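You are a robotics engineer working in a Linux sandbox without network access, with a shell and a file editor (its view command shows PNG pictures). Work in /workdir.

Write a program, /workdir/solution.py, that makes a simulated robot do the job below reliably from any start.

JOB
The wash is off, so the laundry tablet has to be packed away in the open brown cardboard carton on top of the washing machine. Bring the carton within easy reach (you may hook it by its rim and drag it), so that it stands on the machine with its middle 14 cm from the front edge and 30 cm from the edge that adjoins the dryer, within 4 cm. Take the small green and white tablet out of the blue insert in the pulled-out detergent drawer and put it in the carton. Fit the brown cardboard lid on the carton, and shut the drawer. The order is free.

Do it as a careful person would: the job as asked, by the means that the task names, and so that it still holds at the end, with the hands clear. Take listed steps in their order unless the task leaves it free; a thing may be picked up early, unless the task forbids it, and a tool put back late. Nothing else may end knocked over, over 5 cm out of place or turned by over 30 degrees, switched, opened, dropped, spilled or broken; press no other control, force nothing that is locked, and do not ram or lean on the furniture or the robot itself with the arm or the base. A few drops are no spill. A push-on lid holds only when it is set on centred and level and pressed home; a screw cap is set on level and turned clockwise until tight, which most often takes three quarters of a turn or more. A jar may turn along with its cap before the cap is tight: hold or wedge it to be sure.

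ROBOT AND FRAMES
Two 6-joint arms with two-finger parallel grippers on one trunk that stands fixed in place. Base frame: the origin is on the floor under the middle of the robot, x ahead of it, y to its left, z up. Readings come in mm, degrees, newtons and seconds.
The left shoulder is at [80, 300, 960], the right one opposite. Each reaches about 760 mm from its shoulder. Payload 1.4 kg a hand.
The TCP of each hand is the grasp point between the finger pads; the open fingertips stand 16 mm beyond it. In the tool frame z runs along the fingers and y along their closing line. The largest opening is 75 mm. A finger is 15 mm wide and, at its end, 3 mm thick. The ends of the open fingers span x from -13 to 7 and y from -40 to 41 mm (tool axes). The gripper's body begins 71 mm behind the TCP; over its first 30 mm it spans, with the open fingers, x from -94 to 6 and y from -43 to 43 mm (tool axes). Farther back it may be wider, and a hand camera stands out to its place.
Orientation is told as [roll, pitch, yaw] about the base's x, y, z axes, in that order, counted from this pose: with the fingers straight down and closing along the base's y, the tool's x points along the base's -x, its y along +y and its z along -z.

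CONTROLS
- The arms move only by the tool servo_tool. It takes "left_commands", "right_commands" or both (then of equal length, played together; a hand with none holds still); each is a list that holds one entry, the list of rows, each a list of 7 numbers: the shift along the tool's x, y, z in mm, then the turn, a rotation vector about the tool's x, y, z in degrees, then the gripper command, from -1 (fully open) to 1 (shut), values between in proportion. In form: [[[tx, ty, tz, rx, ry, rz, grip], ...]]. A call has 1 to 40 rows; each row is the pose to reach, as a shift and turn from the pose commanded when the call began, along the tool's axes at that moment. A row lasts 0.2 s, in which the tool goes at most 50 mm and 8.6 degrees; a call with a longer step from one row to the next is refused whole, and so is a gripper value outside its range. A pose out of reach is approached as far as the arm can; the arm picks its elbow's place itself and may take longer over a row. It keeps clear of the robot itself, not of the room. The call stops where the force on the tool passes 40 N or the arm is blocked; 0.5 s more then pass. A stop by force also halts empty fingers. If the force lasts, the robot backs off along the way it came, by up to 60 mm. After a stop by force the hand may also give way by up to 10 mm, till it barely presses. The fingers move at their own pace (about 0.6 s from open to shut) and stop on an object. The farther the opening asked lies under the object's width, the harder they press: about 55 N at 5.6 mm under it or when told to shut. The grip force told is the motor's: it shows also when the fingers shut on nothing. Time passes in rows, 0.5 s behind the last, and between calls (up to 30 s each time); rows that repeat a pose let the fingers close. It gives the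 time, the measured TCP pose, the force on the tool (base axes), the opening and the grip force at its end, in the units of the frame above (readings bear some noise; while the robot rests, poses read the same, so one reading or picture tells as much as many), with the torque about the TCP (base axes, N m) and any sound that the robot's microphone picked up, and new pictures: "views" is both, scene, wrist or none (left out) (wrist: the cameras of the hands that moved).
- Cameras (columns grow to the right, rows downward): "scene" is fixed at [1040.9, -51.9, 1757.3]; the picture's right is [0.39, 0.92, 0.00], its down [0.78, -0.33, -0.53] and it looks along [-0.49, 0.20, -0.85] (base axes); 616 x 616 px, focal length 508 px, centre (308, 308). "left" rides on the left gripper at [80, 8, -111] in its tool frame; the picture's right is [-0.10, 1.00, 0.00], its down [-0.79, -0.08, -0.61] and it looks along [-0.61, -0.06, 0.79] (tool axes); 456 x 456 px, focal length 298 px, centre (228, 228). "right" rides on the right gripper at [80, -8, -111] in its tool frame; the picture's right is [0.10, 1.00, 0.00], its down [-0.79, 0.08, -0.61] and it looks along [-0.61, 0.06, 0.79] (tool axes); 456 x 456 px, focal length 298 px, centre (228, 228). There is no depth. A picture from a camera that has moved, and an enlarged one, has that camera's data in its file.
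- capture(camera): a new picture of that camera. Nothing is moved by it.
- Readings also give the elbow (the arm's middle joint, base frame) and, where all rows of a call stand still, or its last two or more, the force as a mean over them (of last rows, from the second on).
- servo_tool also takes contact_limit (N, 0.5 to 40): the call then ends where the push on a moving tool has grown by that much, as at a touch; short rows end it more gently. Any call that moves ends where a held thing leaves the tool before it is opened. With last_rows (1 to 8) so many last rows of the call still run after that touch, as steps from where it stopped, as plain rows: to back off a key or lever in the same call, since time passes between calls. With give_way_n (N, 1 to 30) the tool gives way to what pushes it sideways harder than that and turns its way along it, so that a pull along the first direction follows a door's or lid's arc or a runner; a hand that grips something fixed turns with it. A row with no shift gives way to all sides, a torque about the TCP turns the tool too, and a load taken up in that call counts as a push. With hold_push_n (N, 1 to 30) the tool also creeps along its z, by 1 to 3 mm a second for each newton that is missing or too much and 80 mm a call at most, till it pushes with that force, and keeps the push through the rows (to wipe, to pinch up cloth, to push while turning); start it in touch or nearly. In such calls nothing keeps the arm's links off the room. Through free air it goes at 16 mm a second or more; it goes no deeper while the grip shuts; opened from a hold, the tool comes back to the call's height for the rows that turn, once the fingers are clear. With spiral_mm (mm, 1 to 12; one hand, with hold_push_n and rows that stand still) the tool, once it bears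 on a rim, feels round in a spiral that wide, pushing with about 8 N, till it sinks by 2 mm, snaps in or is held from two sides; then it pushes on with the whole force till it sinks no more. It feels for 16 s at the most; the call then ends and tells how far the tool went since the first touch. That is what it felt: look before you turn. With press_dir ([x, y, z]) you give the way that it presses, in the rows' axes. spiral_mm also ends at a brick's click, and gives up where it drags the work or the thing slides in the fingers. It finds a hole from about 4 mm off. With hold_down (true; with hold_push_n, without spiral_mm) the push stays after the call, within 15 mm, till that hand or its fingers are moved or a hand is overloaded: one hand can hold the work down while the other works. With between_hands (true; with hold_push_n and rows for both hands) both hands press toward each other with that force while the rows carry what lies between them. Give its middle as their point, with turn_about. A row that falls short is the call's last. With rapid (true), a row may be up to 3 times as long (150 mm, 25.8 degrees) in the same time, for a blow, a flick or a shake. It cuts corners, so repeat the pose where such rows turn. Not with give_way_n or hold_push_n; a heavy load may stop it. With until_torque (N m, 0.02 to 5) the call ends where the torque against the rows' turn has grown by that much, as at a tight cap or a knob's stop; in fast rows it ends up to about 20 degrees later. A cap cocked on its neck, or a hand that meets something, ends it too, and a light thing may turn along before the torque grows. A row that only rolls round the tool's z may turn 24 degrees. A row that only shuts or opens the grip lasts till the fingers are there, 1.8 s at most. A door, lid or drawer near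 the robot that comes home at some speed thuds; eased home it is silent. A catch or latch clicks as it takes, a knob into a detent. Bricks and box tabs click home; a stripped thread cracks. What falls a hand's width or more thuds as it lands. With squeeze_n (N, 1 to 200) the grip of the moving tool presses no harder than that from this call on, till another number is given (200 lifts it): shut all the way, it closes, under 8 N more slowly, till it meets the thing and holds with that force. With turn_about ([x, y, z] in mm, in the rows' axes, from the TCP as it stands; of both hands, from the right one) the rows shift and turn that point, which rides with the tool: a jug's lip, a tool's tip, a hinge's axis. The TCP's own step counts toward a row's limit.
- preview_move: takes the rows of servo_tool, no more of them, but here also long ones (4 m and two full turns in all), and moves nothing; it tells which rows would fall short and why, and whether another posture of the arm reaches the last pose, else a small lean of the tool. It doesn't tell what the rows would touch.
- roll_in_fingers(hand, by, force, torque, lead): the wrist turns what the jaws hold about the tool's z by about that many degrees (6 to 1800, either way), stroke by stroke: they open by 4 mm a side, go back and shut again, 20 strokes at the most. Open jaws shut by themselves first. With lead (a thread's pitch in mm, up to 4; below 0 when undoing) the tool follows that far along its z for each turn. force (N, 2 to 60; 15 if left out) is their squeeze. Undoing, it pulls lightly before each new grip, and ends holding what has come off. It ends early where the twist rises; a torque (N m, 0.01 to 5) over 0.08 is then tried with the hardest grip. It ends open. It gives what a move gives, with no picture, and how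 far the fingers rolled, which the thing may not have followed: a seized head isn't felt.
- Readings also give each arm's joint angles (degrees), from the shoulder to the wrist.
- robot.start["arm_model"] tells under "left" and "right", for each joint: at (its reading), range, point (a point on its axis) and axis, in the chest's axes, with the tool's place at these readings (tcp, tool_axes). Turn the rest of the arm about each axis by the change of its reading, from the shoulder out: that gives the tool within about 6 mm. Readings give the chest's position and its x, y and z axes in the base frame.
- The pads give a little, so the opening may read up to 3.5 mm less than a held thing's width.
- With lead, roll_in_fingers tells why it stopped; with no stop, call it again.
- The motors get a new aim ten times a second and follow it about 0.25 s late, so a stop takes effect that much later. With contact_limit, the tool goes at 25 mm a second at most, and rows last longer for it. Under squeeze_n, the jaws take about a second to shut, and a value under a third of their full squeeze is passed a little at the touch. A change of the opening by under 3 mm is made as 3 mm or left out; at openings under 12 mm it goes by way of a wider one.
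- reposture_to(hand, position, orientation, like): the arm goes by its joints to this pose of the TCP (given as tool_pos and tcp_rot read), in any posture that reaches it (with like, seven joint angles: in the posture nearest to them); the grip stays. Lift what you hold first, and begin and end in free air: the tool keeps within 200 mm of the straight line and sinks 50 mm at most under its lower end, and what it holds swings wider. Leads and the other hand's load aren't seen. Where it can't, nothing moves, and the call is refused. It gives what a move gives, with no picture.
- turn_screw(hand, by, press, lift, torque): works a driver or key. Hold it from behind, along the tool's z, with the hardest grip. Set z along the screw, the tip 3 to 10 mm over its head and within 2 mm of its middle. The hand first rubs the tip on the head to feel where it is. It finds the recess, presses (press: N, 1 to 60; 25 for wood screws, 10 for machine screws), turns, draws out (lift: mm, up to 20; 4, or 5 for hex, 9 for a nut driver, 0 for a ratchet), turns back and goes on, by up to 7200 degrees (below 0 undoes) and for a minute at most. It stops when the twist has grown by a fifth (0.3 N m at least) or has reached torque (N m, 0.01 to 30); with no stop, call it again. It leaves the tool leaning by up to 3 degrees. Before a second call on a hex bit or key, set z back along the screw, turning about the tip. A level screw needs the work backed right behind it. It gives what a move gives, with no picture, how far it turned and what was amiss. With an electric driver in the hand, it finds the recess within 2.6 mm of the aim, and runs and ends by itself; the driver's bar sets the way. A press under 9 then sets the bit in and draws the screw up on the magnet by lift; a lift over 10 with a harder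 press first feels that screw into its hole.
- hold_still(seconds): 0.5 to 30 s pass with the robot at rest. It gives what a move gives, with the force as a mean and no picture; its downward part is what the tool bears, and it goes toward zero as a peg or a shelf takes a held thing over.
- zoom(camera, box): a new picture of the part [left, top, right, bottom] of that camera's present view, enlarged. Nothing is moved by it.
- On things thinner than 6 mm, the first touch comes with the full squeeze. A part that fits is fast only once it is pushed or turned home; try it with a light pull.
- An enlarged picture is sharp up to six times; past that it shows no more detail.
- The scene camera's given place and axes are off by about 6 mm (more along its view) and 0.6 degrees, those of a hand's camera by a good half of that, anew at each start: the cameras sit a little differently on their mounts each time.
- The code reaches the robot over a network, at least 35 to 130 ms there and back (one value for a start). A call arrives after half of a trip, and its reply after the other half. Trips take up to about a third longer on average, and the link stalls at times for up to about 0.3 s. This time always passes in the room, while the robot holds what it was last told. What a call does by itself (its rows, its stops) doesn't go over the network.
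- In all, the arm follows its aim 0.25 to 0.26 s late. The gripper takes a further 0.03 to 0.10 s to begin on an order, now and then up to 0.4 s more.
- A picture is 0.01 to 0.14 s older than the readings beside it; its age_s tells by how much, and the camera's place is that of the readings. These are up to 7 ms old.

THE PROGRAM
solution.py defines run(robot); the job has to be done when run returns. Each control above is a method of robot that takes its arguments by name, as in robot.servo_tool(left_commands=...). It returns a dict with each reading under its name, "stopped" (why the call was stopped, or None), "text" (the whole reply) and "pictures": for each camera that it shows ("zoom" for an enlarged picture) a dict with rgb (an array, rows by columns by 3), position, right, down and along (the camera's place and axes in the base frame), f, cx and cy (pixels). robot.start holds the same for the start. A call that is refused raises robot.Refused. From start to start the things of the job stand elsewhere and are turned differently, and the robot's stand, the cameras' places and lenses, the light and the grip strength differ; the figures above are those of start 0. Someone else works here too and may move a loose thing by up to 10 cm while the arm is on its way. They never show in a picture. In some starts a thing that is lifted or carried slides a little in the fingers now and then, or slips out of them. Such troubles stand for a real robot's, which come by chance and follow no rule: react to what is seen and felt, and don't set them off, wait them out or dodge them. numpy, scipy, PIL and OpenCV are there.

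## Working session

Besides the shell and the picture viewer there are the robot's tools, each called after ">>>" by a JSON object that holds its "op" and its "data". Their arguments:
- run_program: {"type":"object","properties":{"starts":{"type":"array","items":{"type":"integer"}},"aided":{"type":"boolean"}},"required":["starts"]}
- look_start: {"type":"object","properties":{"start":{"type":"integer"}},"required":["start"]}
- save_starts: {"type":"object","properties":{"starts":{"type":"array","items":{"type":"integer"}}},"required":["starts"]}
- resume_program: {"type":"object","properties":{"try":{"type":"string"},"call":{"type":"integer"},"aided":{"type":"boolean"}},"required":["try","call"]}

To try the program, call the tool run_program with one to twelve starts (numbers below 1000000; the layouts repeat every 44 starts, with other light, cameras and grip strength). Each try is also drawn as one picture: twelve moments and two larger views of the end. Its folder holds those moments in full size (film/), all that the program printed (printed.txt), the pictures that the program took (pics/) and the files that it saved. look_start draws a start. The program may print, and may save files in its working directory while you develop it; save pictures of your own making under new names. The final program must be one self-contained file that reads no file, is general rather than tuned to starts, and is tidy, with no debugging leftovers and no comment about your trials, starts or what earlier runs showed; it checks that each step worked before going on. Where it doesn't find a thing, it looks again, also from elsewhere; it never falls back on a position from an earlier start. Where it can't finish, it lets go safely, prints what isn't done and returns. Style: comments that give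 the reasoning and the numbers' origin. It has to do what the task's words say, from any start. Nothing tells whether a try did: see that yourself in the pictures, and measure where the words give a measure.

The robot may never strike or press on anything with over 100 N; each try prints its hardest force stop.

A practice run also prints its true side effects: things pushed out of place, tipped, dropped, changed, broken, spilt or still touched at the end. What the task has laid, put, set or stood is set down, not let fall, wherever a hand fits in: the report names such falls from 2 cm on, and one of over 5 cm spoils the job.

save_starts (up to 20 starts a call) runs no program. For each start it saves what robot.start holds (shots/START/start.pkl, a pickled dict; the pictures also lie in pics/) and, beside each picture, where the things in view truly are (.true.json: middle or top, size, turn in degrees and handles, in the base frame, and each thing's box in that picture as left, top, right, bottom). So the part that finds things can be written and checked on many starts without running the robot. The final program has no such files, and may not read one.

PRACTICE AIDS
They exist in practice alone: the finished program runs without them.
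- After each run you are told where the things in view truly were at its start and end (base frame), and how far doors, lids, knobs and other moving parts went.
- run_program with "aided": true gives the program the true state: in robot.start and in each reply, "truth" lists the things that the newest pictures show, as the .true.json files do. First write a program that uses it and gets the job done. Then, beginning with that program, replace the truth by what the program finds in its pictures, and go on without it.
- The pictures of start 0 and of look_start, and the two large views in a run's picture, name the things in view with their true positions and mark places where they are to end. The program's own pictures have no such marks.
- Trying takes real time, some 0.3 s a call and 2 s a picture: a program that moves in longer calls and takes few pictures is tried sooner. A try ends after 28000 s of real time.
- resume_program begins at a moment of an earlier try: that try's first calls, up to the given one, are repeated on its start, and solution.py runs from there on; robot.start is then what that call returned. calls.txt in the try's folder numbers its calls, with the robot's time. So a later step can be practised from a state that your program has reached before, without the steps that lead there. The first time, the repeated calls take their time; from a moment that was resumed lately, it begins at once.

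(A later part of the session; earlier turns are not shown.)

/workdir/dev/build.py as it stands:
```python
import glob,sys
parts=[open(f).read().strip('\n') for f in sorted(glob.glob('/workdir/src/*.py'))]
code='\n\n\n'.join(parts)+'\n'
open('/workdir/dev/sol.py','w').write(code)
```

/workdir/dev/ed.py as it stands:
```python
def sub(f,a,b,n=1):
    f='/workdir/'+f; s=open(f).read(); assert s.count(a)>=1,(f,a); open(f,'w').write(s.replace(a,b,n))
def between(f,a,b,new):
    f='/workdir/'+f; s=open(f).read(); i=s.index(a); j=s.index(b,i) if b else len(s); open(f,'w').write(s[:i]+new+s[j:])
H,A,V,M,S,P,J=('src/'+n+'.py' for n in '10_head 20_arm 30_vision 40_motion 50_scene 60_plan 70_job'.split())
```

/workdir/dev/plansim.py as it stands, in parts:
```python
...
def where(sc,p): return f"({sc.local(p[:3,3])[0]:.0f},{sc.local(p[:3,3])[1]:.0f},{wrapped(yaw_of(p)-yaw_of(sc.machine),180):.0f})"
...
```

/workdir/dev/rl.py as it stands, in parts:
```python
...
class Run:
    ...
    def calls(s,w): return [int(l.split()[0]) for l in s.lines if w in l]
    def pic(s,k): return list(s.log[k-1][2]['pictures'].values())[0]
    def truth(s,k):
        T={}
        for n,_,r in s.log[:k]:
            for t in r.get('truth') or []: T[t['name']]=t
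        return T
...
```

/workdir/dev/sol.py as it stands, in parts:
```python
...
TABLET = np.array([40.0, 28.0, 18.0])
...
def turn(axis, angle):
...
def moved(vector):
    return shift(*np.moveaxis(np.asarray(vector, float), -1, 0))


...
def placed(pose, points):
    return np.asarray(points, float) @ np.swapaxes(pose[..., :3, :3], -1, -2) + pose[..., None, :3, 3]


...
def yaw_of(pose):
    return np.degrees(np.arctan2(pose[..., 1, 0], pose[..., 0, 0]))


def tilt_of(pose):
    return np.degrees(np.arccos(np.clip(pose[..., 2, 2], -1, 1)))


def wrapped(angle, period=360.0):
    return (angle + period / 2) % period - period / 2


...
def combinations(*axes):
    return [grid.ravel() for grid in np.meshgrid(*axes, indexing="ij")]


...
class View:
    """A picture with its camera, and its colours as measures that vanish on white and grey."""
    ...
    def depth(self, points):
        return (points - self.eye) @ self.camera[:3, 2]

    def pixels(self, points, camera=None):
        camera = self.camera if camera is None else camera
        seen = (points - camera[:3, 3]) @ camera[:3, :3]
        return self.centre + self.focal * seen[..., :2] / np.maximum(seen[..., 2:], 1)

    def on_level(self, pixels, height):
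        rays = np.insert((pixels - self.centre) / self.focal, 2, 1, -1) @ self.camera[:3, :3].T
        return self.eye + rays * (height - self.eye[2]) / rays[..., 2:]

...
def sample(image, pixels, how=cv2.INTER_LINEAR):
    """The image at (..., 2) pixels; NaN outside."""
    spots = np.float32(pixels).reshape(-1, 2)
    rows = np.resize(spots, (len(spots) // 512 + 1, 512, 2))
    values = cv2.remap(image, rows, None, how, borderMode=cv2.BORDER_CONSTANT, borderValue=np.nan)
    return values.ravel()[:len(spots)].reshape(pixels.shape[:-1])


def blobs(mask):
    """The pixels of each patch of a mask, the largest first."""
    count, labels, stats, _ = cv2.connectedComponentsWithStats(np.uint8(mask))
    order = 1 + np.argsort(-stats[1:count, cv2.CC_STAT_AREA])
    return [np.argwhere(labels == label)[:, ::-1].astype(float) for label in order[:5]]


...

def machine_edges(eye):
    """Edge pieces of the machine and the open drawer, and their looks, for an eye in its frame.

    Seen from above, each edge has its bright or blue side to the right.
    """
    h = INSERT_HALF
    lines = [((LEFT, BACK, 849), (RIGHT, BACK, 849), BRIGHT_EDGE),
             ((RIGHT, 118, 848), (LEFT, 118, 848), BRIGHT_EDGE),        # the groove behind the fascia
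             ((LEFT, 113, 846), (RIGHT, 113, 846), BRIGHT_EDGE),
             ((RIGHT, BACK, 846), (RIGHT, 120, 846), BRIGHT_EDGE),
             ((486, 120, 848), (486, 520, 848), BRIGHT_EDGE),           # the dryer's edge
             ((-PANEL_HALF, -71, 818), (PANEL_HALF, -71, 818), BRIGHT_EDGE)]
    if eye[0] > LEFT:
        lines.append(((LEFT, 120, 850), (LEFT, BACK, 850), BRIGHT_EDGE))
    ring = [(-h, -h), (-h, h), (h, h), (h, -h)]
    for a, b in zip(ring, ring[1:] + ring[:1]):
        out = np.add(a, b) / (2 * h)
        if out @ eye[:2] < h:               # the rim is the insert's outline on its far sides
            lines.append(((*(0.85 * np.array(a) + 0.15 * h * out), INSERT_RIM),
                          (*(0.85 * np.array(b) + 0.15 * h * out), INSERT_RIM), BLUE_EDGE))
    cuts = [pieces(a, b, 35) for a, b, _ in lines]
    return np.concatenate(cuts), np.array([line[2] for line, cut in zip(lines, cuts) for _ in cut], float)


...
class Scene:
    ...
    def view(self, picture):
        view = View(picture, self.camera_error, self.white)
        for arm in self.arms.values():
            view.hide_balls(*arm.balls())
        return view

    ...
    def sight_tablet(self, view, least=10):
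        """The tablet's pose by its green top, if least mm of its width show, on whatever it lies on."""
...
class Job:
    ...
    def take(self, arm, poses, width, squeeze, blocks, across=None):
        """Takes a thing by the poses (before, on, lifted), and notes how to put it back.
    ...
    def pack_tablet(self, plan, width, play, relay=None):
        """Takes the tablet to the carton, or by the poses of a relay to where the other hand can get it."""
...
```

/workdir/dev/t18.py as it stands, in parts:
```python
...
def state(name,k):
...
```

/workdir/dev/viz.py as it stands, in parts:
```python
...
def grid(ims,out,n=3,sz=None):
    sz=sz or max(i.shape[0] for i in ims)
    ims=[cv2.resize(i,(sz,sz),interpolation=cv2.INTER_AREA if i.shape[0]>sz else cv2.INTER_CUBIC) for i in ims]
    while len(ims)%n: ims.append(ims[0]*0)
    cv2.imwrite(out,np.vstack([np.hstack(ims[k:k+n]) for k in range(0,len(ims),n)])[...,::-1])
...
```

```bash
cd /workdir/dev; cat t27.py t18.py rl.py; cat ../runs/034_start91/notes.txt; sed -n 28,52p ../runs/034_start91/trace.txt | cut -c1-260; cat ps0.txt | wc -l; grep -c FAIL ps0.txt
```

```text
from rl import *
r=Run(sys.argv[1]); viz.grid([np.ascontiguousarray(r.pic(k)['rgb']) for k in eval(sys.argv[2])],'/workdir/dev/v.png',3,456)
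from rl import *
def state(name,k):
    "job as it was at the last planning before call k"
    r=Run(name); S=list(pickle.load(open(r.d+'/states.pkl','rb')).items())
    t=[x['time_s'] for n,_,x in r.log[:k] if n=='servo_tool'][-1]
    key,v=[s for s in S if s[0][0]<=t+0.05][-1]
    rd=next(x for n,_,x in r.log if n=='servo_tool' and abs(x['time_s']-key[0])<0.06)
    class R:
        class Refused(Exception): pass
        start=rd
    j=Job(R()); a,b,c=pickle.loads(v); j.scene.__dict__.update(a); j.__dict__.update(b)
    for h in c: j.arms[h].aim,j.arms[h].gap=c[h]
    j.scene.overview=View(r.pic(r.calls('locate.wide')[-1]),j.scene.camera_error)
    return r,j
def aims(r,hand,start,k0,k1):
    for k in range(k0,k1+1):
        n,a,x=r.log[k-1]
        if hand+'_commands' in a:
            row=a[hand+'_commands'][0][-1]; st=np.eye(4); st[:3,3]=row[:3]; st[:3,:3]=Rotation.from_rotvec(row[3:6],degrees=True).as_matrix(); start=start@st
            print(k,'aim',start[:3,3].round(),arm_joints(hand,start).round(),'read',x[hand+'_tool_pos'],x[hand+'_joint angles'])
    return start
if __name__=='__main__':
    r,j=state('027_start53',11); st=j.next_step(); p=st[1]
    print(p.poses[:2,:3,3].round(), arm_joints('left',p.poses[:2]).round(), joint_slack(arm_joints('left',p.poses[:2])))
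    aims(r,'left',j.arms['left'].aim,11,20)
"helpers to replay run logs"
import sys,pickle,glob,re
sys.path.insert(0,'/workdir/dev')
from sol import *
import viz
np.set_printoptions(linewidth=200,suppress=True,precision=2)
class Run:
    def __init__(s,name):
        s.d='/workdir/runs/'+name; s.log=pickle.load(open(s.d+'/log.pkl','rb')); s.lines=open(s.d+'/trace.txt').read().split('\n')
    def calls(s,w): return [int(l.split()[0]) for l in s.lines if w in l]
    def pic(s,k): return list(s.log[k-1][2]['pictures'].values())[0]
    def truth(s,k):
        T={}
        for n,_,r in s.log[:k]:
            for t in r.get('truth') or []: T[t['name']]=t
        return T
    def scene(s,k,upto=None):
        "a scene whose robot replays the log from call k on; the machine is located as in the run"
        run=s
        class R:
            class Refused(Exception): pass
            n=k-1
            def capture(r,camera): r.n+=1; return run.log[r.n-1][2]
            def zoom(r,camera,box): r.n+=1; return run.log[r.n-1][2]
        def readings(k): return next(r for n,_,r in s.log[:k][::-1] if 'left_tool_pos' in r and n=='servo_tool')
        r=R(); r.start=dict(readings(k)); r.start['pictures']=viz.load(0)[0]['pictures']
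        l=Link(r); sc=Scene(l,{h:Arm(l,h) for h in HANDS})
        c=s.calls('locate.wide')[-1]; r.n=c-1; l.readings=readings(c); sc.locate()
        r.n=k-1; l.readings=readings(k)
        return sc
[10] C(268,419,8) L(-13,258,73) carton[-0.5, 3.3, 0.0, 0.4] lid[-1.7, 1.9, 0.5, -0.1] tablet[0.5, -1.0, 0.0, -0.1] -> pack_tablet left c10 dip76 0s
fix insert 0.81 [  3. -15.  10.]
tablet off [-1.6  0.5  0. ] True
Setback: the held thing has left the tool
[30] C(267,419,8) L(-13,258,73) carton[-0.7, 3.6, 0.0, 0.4] lid[-1.7, 1.8, 0.5, -0.1] tablet[1.1, -1.1, 0.0, -0.2] -> pack_tablet left c4 dip52 0s
Setback: the tablet isn't where it was
[41] C(267,419,8) L(-13,258,73) carton[-0.7, 3.5, 0.0, 0.4] lid[-1.8, 1.9, 0.5, -0.1] tablet[1.1, -1.1, 0.0, -0.1] -> pack_tablet left c5 dip52 0s
Setback: the tablet isn't where it was
[51] C(267,419,8) L(-13,258,73) carton[-0.7, 3.5, 0.0, 0.4] lid[-1.7, 1.9, 0.5, -0.1] tablet[1.1, -1.1, 0.0, -0.3] -> pack_tablet left c5 dip52 0s
Setback: the tablet isn't where it was
[61] C(267,419,8) L(-13,258,73) carton[-0.7, 3.5, 0.0, 0.4] lid[-1.7, 1.8, 0.5, -0.1] tablet[1.1, -1.0, 0.0, -0.2] -> pack_tablet left c6 dip58 0s
Setback: the tablet isn't where it was
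[72] C(267,419,8) L(-13,258,73) carton[-0.7, 3.6, 0.0, 0.4] lid[-1.7, 1.8, 0.5, -0.1] tablet[1.1, -1.1, 0.0, -0.3] -> pack_tablet left c6 dip46 0s
Setback: the tablet isn't where it was
[81] C(267,419,8) L(-13,258,73) carton[-0.7, 3.5, 0.0, 0.4] lid[-1.7, 1.8, 0.5, -0.1] tablet[1.1, -1.1, 0.0, -0.3] -> pack_tablet left c8 dip58 0s
Setback: the tablet isn't where it was
[91] C(267,419,8) L(-13,258,73) carton[-0.7, 3.5, 0.0, 0.4] lid[-1.6, 1.8, 0.5, -0.1] tablet[1.1, -1.0, 0.0, -0.1] -> pack_tablet left c8 dip52 0s
Setback: the tablet isn't where it was
[102] C(267,419,8) L(-13,258,73) carton[-0.7, 3.5, 0.0, 0.4] lid[-1.7, 1.8, 0.5, -0.1] tablet[1.1, -1.1, 0.0, 0.0] -> pack_tablet left c9 dip52 0s
Setback: the tablet isn't where it was
Not done: the tablet isn't in the carton; the drawer isn't shut; the lid isn't home; the carton isn't in its place
# Setback: the held thing has left the tool
25 stand_back.end_errand.glide.play l x2 t35.8 [627.5, 217.8, 981.1] [-22.1, -33.6, 17.7] F[-1.9, 0.2, -2.1] gap 0.0 2.5  
26 stand_back.travel.play l x25 t41.3 [95.4, 91.7, 1092.1] [0.5, -35.7, -79.8] F[1.6, -1.0, 3.4] gap 0.0 2.7  
27 survey.wide_view 
28 survey.<genexpr>.find_apart.measure.close_view 
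29 survey.<genexpr>.find_apart.measure.close_view 
30 find_tablet.close_view 
# [30] C(267,419,8) L(-13,258,73) carton[-0.7, 3.6, 0.0, 0.4] lid[-1.7, 1.8, 0.5, -0.1] tablet[1.1, -1.1, 0.0, -0.2] -> pack_tablet left c4 dip52 0s
31 pack_tablet.approach_tablet.grip.play l x1 t43.2 [96.0, 92.7, 1091.4] [0.7, -35.5, -80.4] F[-0.6, -1.3, 0.2] gap 65.9 0.0  
32 pack_tablet.approach_tablet.travel.play l x24 t48.6 [608.8, 200.1, 936.1] [0.2, -38.4, -6.9] F[-6.6, 0.7, -1.8] gap 65.9 0.1  
33 pack_tablet.approach_tablet.settle.glide.play l x1 t49.3 [612.4, 200.6, 927.8] [0.3, -38.4, -6.2] F[1.6, -0.8, 0.9] gap 65.9 0.0  
34 pack_tablet.approach_tablet.settle.glide.play l x1 t50.1 [613.1, 199.9, 927.1] [0.0, -38.4, -6.3] F[-1.9, -0.1, 1.1] gap 65.9 0.0  
35 pack_tablet.approach_tablet.settle.glide.play l x1 t51.0 [612.5, 199.7, 922.9] [0.0, -38.3, -6.3] F[7.7, -2.6, 2.2] gap 65.9 0.0  
36 pack_tablet.approach_tablet.hand_view 
# Setback: the tablet isn't where it was
37 stand_back.travel.play l x24 t56.4 [98.0, 91.8, 1091.9] [1.1, -35.7, -79.8] F[0.9, -1.2, 1.9] gap 65.9 0.0  
38 survey.wide_view 
39 survey.<genexpr>.find_apart.measure.close_view 
40 survey.<genexpr>.find_apart.measure.close_view 
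41 find_tablet.close_view 
# [41] C(267,419,8) L(-13,258,73) carton[-0.7, 3.5, 0.0, 0.4] lid[-1.8, 1.9, 0.5, -0.1] tablet[1.1, -1.1, 0.0, -0.1] -> pack_tablet left c5 dip52 0s
42 pack_tablet.approach_tablet.grip.play l x1 t57.9 [98.0, 91.8, 1091.9] [1.1, -35.7, -79.8] F[1.1, -1.1, 2.1] gap 65.9 0.1  
43 pack_tablet.approach_tablet.travel.play l x24 t63.3 [609.2, 205.8, 935.8] [0.2, -38.3, -18.2] F[-6.1, 1.0, -1.1] gap 65.9 0.1  
44 pack_tablet.approach_tablet.settle.glide.play l x1 t64.0 [613.4, 205.4, 927.3] [0.2, -38.5, -18.2] F[-6.2, 0.3, -0.9] gap 65.9 0.0  
45 pack_tablet.approach_tablet.settle.glide.play l x1 t64.8 [613.4, 203.6, 925.8] [-0.1, -38.4, -18.3] F[-10.5, 1.4, -0.9] gap 65.9 0.1  
44
0
```

```bash
cd /workdir/dev; cat ../runs/034_start109/notes.txt; sed -n 50,110p ../runs/034_start109/trace.txt | cut -c1-300; grep hand_view ../runs/034_start91/trace.txt | cut -d' ' -f1 | tr '\n' ' '; cat > e2.py <<'E'
from rl import *
a=Run('034_start91'); b=Run('034_start109'); c=Run('034_start88')
ims=[a.pic(k) for k in a.calls('hand_view')[1:3]]+[b.pic(k) for k in b.calls('hand_view')[2:5]]+[c.pic(k) for k in c.calls('seek_tablet.hand_view')]
viz.grid([np.ascontiguousarray(i['rgb']) for i in ims],'/workdir/dev/v.png',4,380)
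E
python3 e2.py
```

```text
[10] C(354,467,88) L(78,343,-60) carton[-3.1, 3.4, 0.0, 0.1] lid[-1.4, 1.9, 0.5, 0.3] tablet[0.9, 2.3, 0.0, 0.5] -> drag_carton left c4 dip33 to (261,431,88) 0s
fix carton 0.86 [-1.  2. 13.]
[29] C(259,431,88) L(78,343,-60) carton[-3.1, 3.3, 0.0, 0.4] lid[-1.7, 1.9, 0.5, 0.3] tablet[0.9, 2.3, 0.0, 0.1] -> pack_tablet left c9 dip88 0s
fix insert 0.84 [ 4.  8. -8.]
tablet off [-1.4 -1.   0. ] True
Setback: the held thing has left the tool
[50] C(259,430,88) L(76,343,-60) carton[-3.0, 3.3, 0.0, 0.4] lid[-1.0, 1.6, 0.5, 0.7] tablet[-0.4, 2.0, 0.0, 0.2] -> pack_tablet left c10 dip62 0s
tablet off [ 3.6 12.5  0. ] True
Setback: stopped in row 10 (left hand): the held thing left the tool; the commanded pose is now the measured one
[69] C(259,430,88) L(76,343,-60) carton[-3.0, 3.3, 0.0, 0.4] lid[-1.1, 1.6, 0.5, -0.2] tablet[0.1, 2.2, 0.0, 0.2] -> pack_tablet left c3 dip64 0s
Setback: the tablet isn't where it was
[78] C(259,430,88) L(76,343,-60) carton[-3.0, 3.3, 0.0, 0.4] lid[-1.2, 1.6, 0.5, -0.2] tablet[0.1, 2.2, 0.0, 0.4] -> pack_tablet left c4 dip70 0s
tablet off [6.5 5.2 0. ] True
fix carton 0.79 [ 7. 12.  6.]
Not done: the drawer isn't shut; the lid isn't home; the carton isn't in its place
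# Setback: the held thing has left the tool
45 stand_back.end_errand.glide.play l x2 t70.6 [409.0, 665.4, 996.7] [-8.4, -28.2, 49.7] F[-0.2, -1.8, 0.2] gap 0.0 17.0  
46 stand_back.travel.play l x28 t76.8 [181.2, 88.8, 1013.2] [-0.4, -15.3, -59.9] F[1.1, 0.4, -1.6] gap 0.0 17.4  
47 survey.wide_view 
48 survey.<genexpr>.find_apart.measure.close_view 
49 survey.<genexpr>.find_apart.measure.close_view 
50 find_tablet.close_view 
# [50] C(259,430,88) L(76,343,-60) carton[-3.0, 3.3, 0.0, 0.4] lid[-1.0, 1.6, 0.5, 0.7] tablet[-0.4, 2.0, 0.0, 0.2] -> pack_tablet left c10 dip62 0s
51 pack_tablet.approach_tablet.grip.play l x1 t78.8 [181.2, 90.2, 1013.1] [0.0, -15.1, -59.9] F[1.1, -1.2, 1.2] gap 65.9 0.1  
52 pack_tablet.approach_tablet.travel.play l x28 t85.0 [419.0, 655.1, 930.3] [11.6, -26.1, 46.8] F[-1.3, -1.8, 0.8] gap 65.9 0.1  
53 pack_tablet.approach_tablet.settle.glide.play l x1 t85.8 [419.7, 656.9, 929.4] [12.2, -26.3, 47.3] F[-5.3, -3.3, -0.5] gap 65.9 0.0  
54 pack_tablet.approach_tablet.hand_view 
# tablet off [ 3.6 12.5  0. ] True
55 pack_tablet.take.reach.glide.play l x6 t87.8 [426.8, 674.5, 885.0] [12.4, -25.5, 47.6] F[-5.9, -5.5, -0.8] gap 65.9 0.2  
56 pack_tablet.take.reach.settle.glide.play l x1 t88.5 [427.4, 678.6, 886.3] [12.0, -26.2, 47.2] F[2.1, 0.9, 1.0] gap 65.9 0.0  
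57 pack_tablet.take.reach.glide.play l x4 t89.9 [429.9, 683.0, 876.9] [11.8, -27.0, 47.1] F[5.9, 3.0, 6.1] gap 65.9 0.1  
58 pack_tablet.take.reach.settle.glide.play l x2 t90.9 [429.6, 683.2, 875.5] [11.8, -26.8, 46.9] F[-7.4, -5.5, 5.2] gap 65.7 0.0  
59 pack_tablet.take.reach.settle.glide.play l x2 t91.9 [429.9, 683.0, 874.8] [11.8, -27.0, 46.9] F[-9.8, -8.3, 8.6] gap 65.5 0.0  
60 pack_tablet.take.reach.settle.glide.play l x1 t92.7 [429.6, 683.3, 874.6] [11.8, -26.6, 47.1] F[-8.6, -7.8, 10.3] gap 65.5 0.1  
61 pack_tablet.take.grip.play l x1 t95.1 [436.4, 683.1, 872.4] [10.6, -27.5, 47.3] F[0.5, -1.1, 11.7] gap 39.8 16.6   tablet ([430.0, 668.0, 859.0], -57.0, 0)
62 pack_tablet.take.glide.play l x10 t98.6 [424.8, 671.2, 911.8] [11.2, -25.3, 47.1] F[0.9, 0.2, -0.2] gap 19.3 0.0 stopped in row 10 (left hand): the held thing left the tool; the commanded pose is now the measured one ['stopped in row 10 (left hand): the held thing left the tool; the commanded pos
63 pack_tablet.take.grip.play l x1 t99.8 [425.0, 670.9, 911.8] [11.3, -25.3, 47.1] F[-0.8, 0.4, 0.1] gap 65.9 0.0  
64 pack_tablet.take.glide.play l x3 t101.0 [430.1, 678.7, 892.7] [11.5, -26.7, 47.1] F[0.1, 0.3, 2.7] gap 65.9 0.2  
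# Setback: stopped in row 10 (left hand): the held thing left the tool; the commanded pose is now the measured one
65 stand_back.travel.play l x29 t107.4 [184.4, 87.9, 1015.0] [0.3, -14.9, -59.7] F[1.8, -0.5, 0.4] gap 65.9 0.1   tablet ([414.0, 637.0, 859.0], -103.0, 0)
66 survey.wide_view 
67 survey.<genexpr>.find_apart.measure.close_view 
68 survey.<genexpr>.find_apart.measure.close_view 
69 find_tablet.close_view 
# [69] C(259,430,88) L(76,343,-60) carton[-3.0, 3.3, 0.0, 0.4] lid[-1.1, 1.6, 0.5, -0.2] tablet[0.1, 2.2, 0.0, 0.2] -> pack_tablet left c3 dip64 0s
70 pack_tablet.approach_tablet.grip.play l x1 t109.1 [184.4, 87.9, 1014.9] [0.2, -14.9, -59.7] F[2.1, -2.3, 1.7] gap 65.9 0.1  
71 pack_tablet.approach_tablet.travel.play l x27 t115.1 [395.5, 642.1, 932.3] [0.6, -25.8, -13.0] F[-4.1, -5.8, -2.1] gap 65.9 0.0  
72 pack_tablet.approach_tablet.settle.glide.play l x1 t115.9 [397.9, 643.5, 928.7] [0.1, -25.7, -12.7] F[-5.1, -6.5, -1.9] gap 65.9 0.0  
73 pack_tablet.approach_tablet.hand_view 
# Setback: the tablet isn't where it was
74 stand_back.travel.play l x27 t122.0 [182.7, 87.6, 1014.8] [-0.3, -15.2, -60.0] F[2.0, -1.4, 1.5] gap 65.9 0.0  
75 survey.wide_view 
76 survey.<genexpr>.find_apart.measure.close_view 
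77 survey.<genexpr>.find_apart.measure.close_view 
78 find_tablet.close_view 
# [78] C(259,430,88) L(76,343,-60) carton[-3.0, 3.3, 0.0, 0.4] lid[-1.2, 1.6, 0.5, -0.2] tablet[0.1, 2.2, 0.0, 0.4] -> pack_tablet left c4 dip70 0s
79 pack_tablet.approach_tablet.grip.play l x1 t123.7 [182.7, 87.6, 1014.8] [-0.3, -15.2, -60.0] F[0.9, -2.6, 2.1] gap 65.9 0.0  
80 pack_tablet.approach_tablet.travel.play l x27 t129.7 [399.3, 638.9, 933.6] [0.7, -19.7, -0.6] F[-4.0, -5.6, -2.3] gap 65.9 0.0  
81 pack_tablet.approach_tablet.settle.glide.play l x1 t130.5 [400.8, 637.8, 931.2] [0.1, -20.0, -0.6] F[-3.3, -4.1, -1.0] gap 65.9 0.1  
82 pack_tablet.approach_tablet.hand_view 
# tablet off [6.5 5.2 0. ] True
83 pack_tablet.take.reach.glide.play l x6 t132.4 [413.6, 648.3, 892.2] [0.5, -20.4, -0.7] F[-0.4, 1.1, 0.8] gap 65.9 0.0  
84 pack_tablet.take.reach.settle.glide.play l x1 t133.3 [414.7, 645.6, 887.5] [-0.1, -20.2, -0.7] F[-6.1, -6.5, -0.1] gap 65.9 0.0  
85 pack_tablet.take.reach.glide.play l x4 t134.7 [415.9, 645.0, 870.8] [-0.1, -19.8, -0.3] F[3.4, 7.4, 7.5] gap 65.7 0.0  
86 pack_tablet.take.reach.settle.glide.play l x1 t135.5 [415.9, 645.1, 870.1] [0.3, -20.1, -0.2] F[3.5, 5.0, 8.9] gap 65.7 0.1  
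87 pack_tablet.take.reach.settle.glide.play l x1 t136.3 [416.0, 644.9, 869.4] [0.3, -19.9, -0.3] F[-3.5, -2.6, 8.8] gap 65.7 0.1  
88 pack_tablet.take.reach.settle.glide.play l x1 t137.1 [416.1, 645.1, 869.0] [0.4, -20.0, -0.4] F[-0.1, 2.3, 12.6] gap 65.5 0.1  
89 pack_tablet.take.grip.play l x1 t139.8 [418.0, 650.7, 868.4] [2.0, -20.5, -1.0] F[-2.2, 1.7, 11.2] gap 39.8 17.1   tablet ([412.0, 648.0, 859.0], -91.0, 0)
90 pack_tablet.take.glide.play l x9 t142.2 [407.4, 641.9, 912.1] [-1.2, -19.2, -0.5] F[-2.5, -2.9, -2.6] gap 39.8 17.0   tablet ([404.0, 637.0, 901.0], -92.0, 3) lid ([278.0, 612.0, 862.0], -15.0, 0)
91 pack_tablet.take.settle.glide.play l x2 t143.2 [408.6, 643.7, 922.9] [-0.7, -19.7, -0.4] F[-2.0, -2.3, -3.7] gap 39.8 17.1   tablet ([405.0, 639.0, 912.0], -92.0, 3)
92 pack_tablet.hold_tablet_over_carton.travel.play l x16 t147.1 [328.6, 759.4, 984.4] [-0.3, -36.9, 42.8] F[3.7, 6.9, 2.9] gap 39.8 16.3   tablet ([330.0, 753.0, 967.0], -48.0, 19)
93 pack_tablet.hold_tablet_over_carton.stands_still.measure.close_view 
94 pack_tablet.hold_tablet_over_carton.settle.glide.play l x1 t148.1 [329.0, 760.3, 988.4] [-0.2, -37.7, 43.5] F[-1.3, -2.1, -2.3] gap 39.8 16.1   tablet ([330.0, 754.0, 971.0], -47.0, 19)
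95 pack_tablet.hold_tablet_over_carton.settle.glide.play l x1 t148.9 [328.1, 762.0, 993.4] [-0.1, -38.1, 43.5] F[-1.2, -1.4, -2.8] gap 39.8 16.6   tablet ([330.0, 756.0, 976.0], -47.0, 20)
96 pack_tablet.hold_tablet_over_carton.hand_view 
# fix carton 0.79 [ 7. 12.  6.]
14 36 46 56 67 76 86 97 108 
```

View /workdir/dev/v.png

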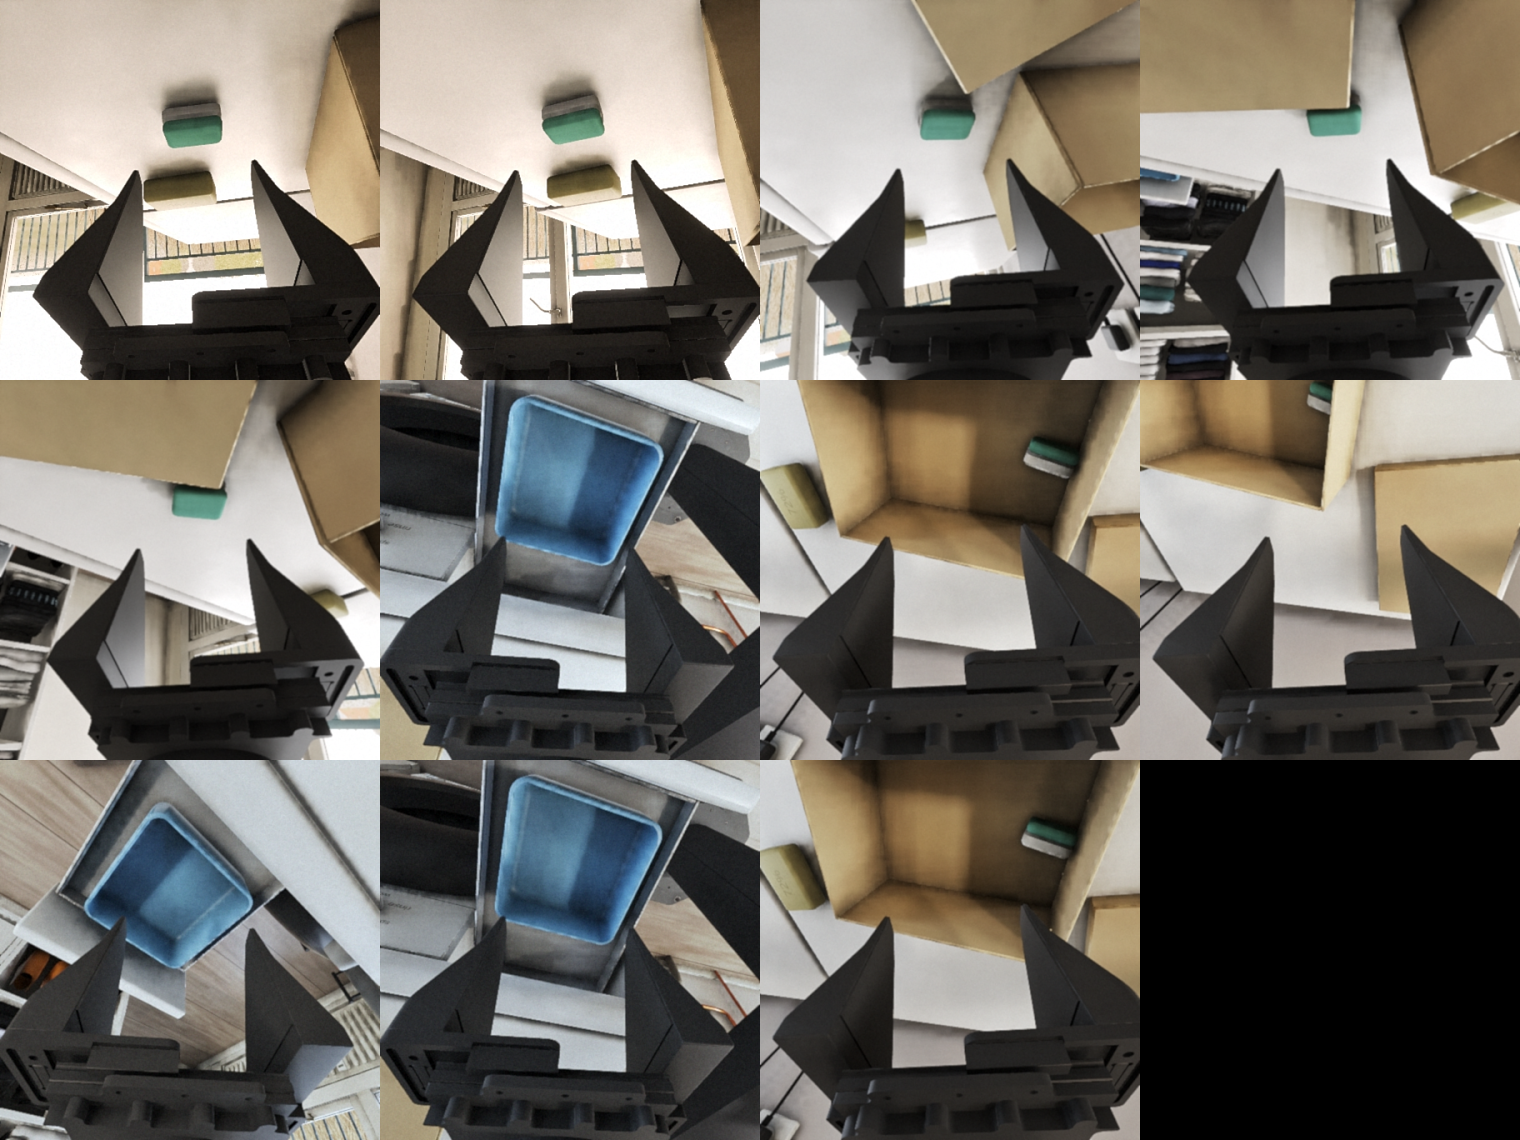

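```bash
cd /workdir/runs; grep -l "left the tool" */trace.txt */printed.txt 2>/dev/null; ls -d * | wc -l; grep -c "pack_tablet.take.grip" */trace.txt | awk -F: '{s+=($2>0)} END {print s" runs with tablet"}'; grep "left the tool" */trace.txt | cut -c1-200; cd ../dev; cat > e2.py <<'E'
from t18 import *
for name,ks in (('034_start91',(36,46,67)),('034_start109',(54,73,82))):
  for k in ks:
    r,j=state(name,k); sc=j.scene
    v=View(r.pic(k)); green = cv2.GaussianBlur(v.green / (v.bright + 0.15), (0, 0), 1.5)
    p=blobs(green>0.17)[0]; sp=v.on_level(p,TOP+16); print(name,k,cv2.minAreaRect(np.float32(sp[:,:2])),sc.tablet[:3,3],v.eye)
E
python3 e2.py
```

```text
022_start38/trace.txt
023_start38/trace.txt
028_start77/trace.txt
033_start77/trace.txt
034_start109/trace.txt
034_start88/trace.txt
034_start91/trace.txt
034_start93/trace.txt
006_start1/printed.txt
022_start38/printed.txt
023_start38/printed.txt
028_start77/printed.txt
033_start77/printed.txt
034_start109/printed.txt
034_start88/printed.txt
034_start91/printed.txt
034_start93/printed.txt
78
32 runs with tablet
022_start38/trace.txt:146 put_lid_on.carrying.glide.play r x5 t206.4 [326.3, 274.1, 862.9] [77.6, -0.8, -66.0] F[-1.4, -0.7, 0.5] gap 0.0 28.7 stopped in row 5 (right hand): the held thing left the to
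022_start38/trace.txt:217 put_lid_on.carrying.glide.play r x5 t324.5 [322.9, 272.2, 862.4] [77.3, -0.6, -63.9] F[-0.5, -0.1, 1.3] gap 0.6 0.1 stopped in row 5 (right hand): the held thing left the too
023_start38/trace.txt:116 put_lid_on.carrying.glide.play r x5 t162.1 [320.6, 277.9, 879.2] [77.3, -0.9, -65.5] F[-1.2, 0.4, 1.0] gap 0.9 0.0 stopped in row 4 (right hand): the held thing left the tool
023_start38/trace.txt:131 put_lid_on.carrying.glide.play r x5 t186.6 [328.3, 276.6, 879.2] [77.1, -0.8, -64.0] F[-0.3, -0.4, 0.6] gap 0.6 0.0 stopped in row 4 (right hand): the held thing left the too
028_start77/trace.txt:258 put_lid_on.hold_lid_over_carton.travel.play r x14 t391.9 [420.6, 14.4, 1057.3] [90.2, -5.8, -20.0] F[0.2, 0.8, 1.2] gap 8.6 15.4 stopped in row 7 (right hand): the held thing
028_start77/trace.txt:# Setback: stopped in row 7 (right hand): the held thing left the tool; the commanded pose is now the measured one
033_start77/trace.txt:17 stand_back.end_errand.right_lid.glide.play r x5 t416.4 [390.9, 12.1, 931.8] [86.2, 0.6, -18.9] F[0.1, -0.4, -0.7] gap 0.5 0.1 stopped in row 5 (right hand): the held thing lef
033_start77/trace.txt:# Setback: stopped in row 5 (right hand): the held thing left the tool; the commanded pose is now the measured one
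034_start109/trace.txt:# Setback: the held thing has left the tool
034_start109/trace.txt:62 pack_tablet.take.glide.play l x10 t98.6 [424.8, 671.2, 911.8] [11.2, -25.3, 47.1] F[0.9, 0.2, -0.2] gap 19.3 0.0 stopped in row 10 (left hand): the held thing left the tool; 
034_start109/trace.txt:# Setback: stopped in row 10 (left hand): the held thing left the tool; the commanded pose is now the measured one
034_start88/trace.txt:# Setback: the held thing has left the tool
034_start91/trace.txt:# Setback: the held thing has left the tool
034_start93/trace.txt:# Setback: the held thing has left the tool
034_start91 36 ((665.54248046875, 194.681884765625), (46.30643081665039, 46.81600570678711), 86.23055267333984) [635.12 197.92 859.  ] [482.1 221.4 959.9]
034_start91 46 ((662.2902221679688, 189.72869873046875), (47.85356140136719, 44.94968032836914), 85.72412109375) [635.11 197.95 859.  ] [490.8 252.2 962.6]
034_start91 67 ((665.6405029296875, 194.40724182128906), (45.163116455078125, 42.6676025390625), 86.15990447998047) [635.12 197.96 859.  ] [489.9 220.4 977.9]
034_start109 54 ((429.1971435546875, 686.4380493164062), (31.422067642211914, 41.59028244018555), 33.43926239013672) [425.61 673.97 859.  ] [350.2 557.9 991.5]
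034_start109 73 ((421.3446350097656, 642.5521240234375), (38.76873016357422, 29.916296005249023), 75.75328063964844) [414.05 639.24 859.  ] [282.7 677.1 993.4]
034_start109 82 ((420.53778076171875, 644.4163818359375), (39.26346969604492, 28.538938522338867), 75.74205017089844) [414.08 639.24 859.  ] [ 288.3  646.  1007.7]
```

```bash
cd /workdir/dev; cp -r ../src src_034; cat > e1.py <<'E'
from ed import *
sub(V,'''def machine_edges(eye):''','''def fit_tablet(view, patch, floor):
    """The tablet's pose on a floor, from the patch that its green half makes in the picture.

    One that has fallen may lie on any of its long faces.  Also gives the share of the patch and
    of the green that this pose would show which they have in common.
    """
    cells = np.stack(combinations(*(np.arange(1 - side / 2, side / 2, 2) for side in TABLET)), -1)      # 2 mm cubes
    faces = np.sign(cells) * (np.abs(cells) > TABLET / 2 - 2)
    cells, faces = (part[(cells[:, 2] > 0) & faces.any(1)] for part in (cells, faces))
    roll, yaw = combinations((0, 90, 180, 270), np.arange(0, 180, 2))
    axes, heights = turn("z", yaw) @ turn("x", roll), floor + np.where(roll % 180, TABLET[1], TABLET[2]) / 2
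    spot = view.on_level(patch.mean(0), floor + TABLET[2])
    sight = (view.eye - spot) @ axes[:, :3, :3] / view.depth(spot)
    areas = np.maximum(faces * sight[:, None], 0).sum(-1) * (2 * view.focal / view.depth(spot)) ** 2
    middles = np.einsum("pn,pni->pi", areas, placed(axes, cells)) / areas.sum(-1)[:, None]
    poses = moved(view.on_level(patch.mean(0), (heights + middles[:, 2])[:, None]) - middles) @ axes
    mask = np.zeros(view.cover.shape, np.float32)
    mask[tuple(patch.astype(int).T[::-1])] = 1
    common = (areas * np.nan_to_num(sample(mask, view.pixels(placed(poses, cells))))).sum(-1)
    match = common / (areas.sum(-1) + len(patch) - common)
    best = np.argmax(match + 0.1 * (roll == 0))
    return poses[best], match[best]


def machine_edges(eye):''')
E
python3 e1.py; python3 build.py; cat > t30.py <<'E'
from t18 import *
import os
for d in sorted(glob.glob('/workdir/runs/02[5-9]*')+glob.glob('/workdir/runs/034*')):
    name=d.split('/')[-1]
    if not os.path.exists(d+'/log.pkl'): continue
    try: r=Run(name)
    except Exception: continue
    last=None
    for k in r.calls('find_tablet.close_view')+r.calls('approach_tablet.hand_view'):
        t=r.truth(k).get('laundry tablet'); hand='hand_view' in [l for l in r.lines if l.startswith(f'{k} ')][0]
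        if t is None or (t['centre']==last and not hand): continue
        last=t['centre']
        try: _,j=state(name,k+(0 if hand else 1))
        except Exception as e: continue
        sc=j.scene
        v=View(r.pic(k)) if hand else View(r.pic(k),sc.camera_error,sc.white)
        green = cv2.GaussianBlur(v.green / (v.bright + 0.15), (0, 0), 1.5); b=blobs(green>0.17)
        if not b: print(name,k,'none'); continue
        floor=745 if t['centre'][2]<800 else 850
        p,m=fit_tablet(v,b[0],floor); old=sc.sight_tablet(v)
        print(name,k,'H' if hand else 'S',(p[:3,3]-t['centre']).round(1),round(float(wrapped(yaw_of(p)-t['yaw'],180))),round(float(tilt_of(p))),t.get('tilt'),round(float(m),2),None if old is None else (old[:3,3]-t['centre']).round(1))
E
ls ../runs/*/log.pkl | wc -l; python3 t30.py
```

```text
16
034_start109 10 S [-0.4  1.7  0. ] 3 0 0 0.98 [0.9 2.3 0. ]
034_start109 50 S [-1.8  2.2  0. ] 1 0 0 1.04 [-0.4  2.   0. ]
034_start109 69 S [-1.4  2.4  0. ] -1 0 0 1.02 [0.1 2.2 0. ]
034_start109 106 S [-4.5  3.8 -3. ] 4 0 0 0.93 [-2.7  3.  -3. ]
034_start109 33 H [1.7 6.3 0. ] -1 0 0 0.98 [1.3 6.1 0. ]
034_start109 54 H [ 4.3 15.3  0. ] 1 0 0 1.02 [ 3.2 14.4  0. ]
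034_start109 73 H [10.   5.4  0. ] 3 0 0 0.83 [-19.9  12.3  25. ]
034_start109 82 H [7.9 7.3 0. ] -1 0 0 0.9 [6.5 7.4 0. ]
034_start88 10 S [-0.6 -0.1 -0. ] 0 0 0 0.95 [ 1.5 -0.5  0. ]
034_start88 50 none
034_start88 35 H [-6.2  3.5  0. ] 4 0 0 1.02 [-6.7  3.3  0. ]
034_start91 10 S [-0.7 -0.1  0. ] 4 0 0 0.98 [ 0.5 -1.   0. ]
034_start91 30 S [0.4 0.8 0. ] 0 0 0 1.03 [ 1.1 -1.1  0. ]
034_start91 14 H [ 11.1 -17.4   0. ] 6 0 0 1.04 [ 10.4 -17.4   0. ]
034_start91 36 H [33.3 -4.   0. ] 12 0 0 0.94 [31.5 -4.3  0. ]
034_start91 46 H [30.1 -9.   0. ] 8 0 0 0.97 [28.3 -9.3  0. ]
034_start91 56 H [33.5  1.4  0. ] -8 0 0 0.94 [32.2  1.9  0. ]
034_start91 67 H [33.1 -4.2  0. ] 10 0 0 0.95 [31.6 -4.6  0. ]
034_start91 76 H [44.3  2.3  0. ] -12 0 0 0.89 [42.4  2.4  0. ]
034_start91 86 H [33.9 -6.4  0. ] 8 0 0 0.96 [32.5 -6.7  0. ]
034_start91 97 H [ 29.2 -14.1   0. ] 8 0 0 0.97 [ 27.6 -14.1   0. ]
034_start91 108 H [30.6  5.5  0. ] -6 0 0 0.98 [28.9  5.6  0. ]
034_start93 10 S [-1.6 -3.7  0. ] -3 0 0 0.98 [-1.2 -2.6  0. ]
034_start93 93 S [-1.9 -6.1  0. ] -1 90 90 1.06 [ 2.1 -2.5 -5. ]
034_start93 75 H [ 349.8 1019.5    0. ] -67 0 0 0.64 None
```

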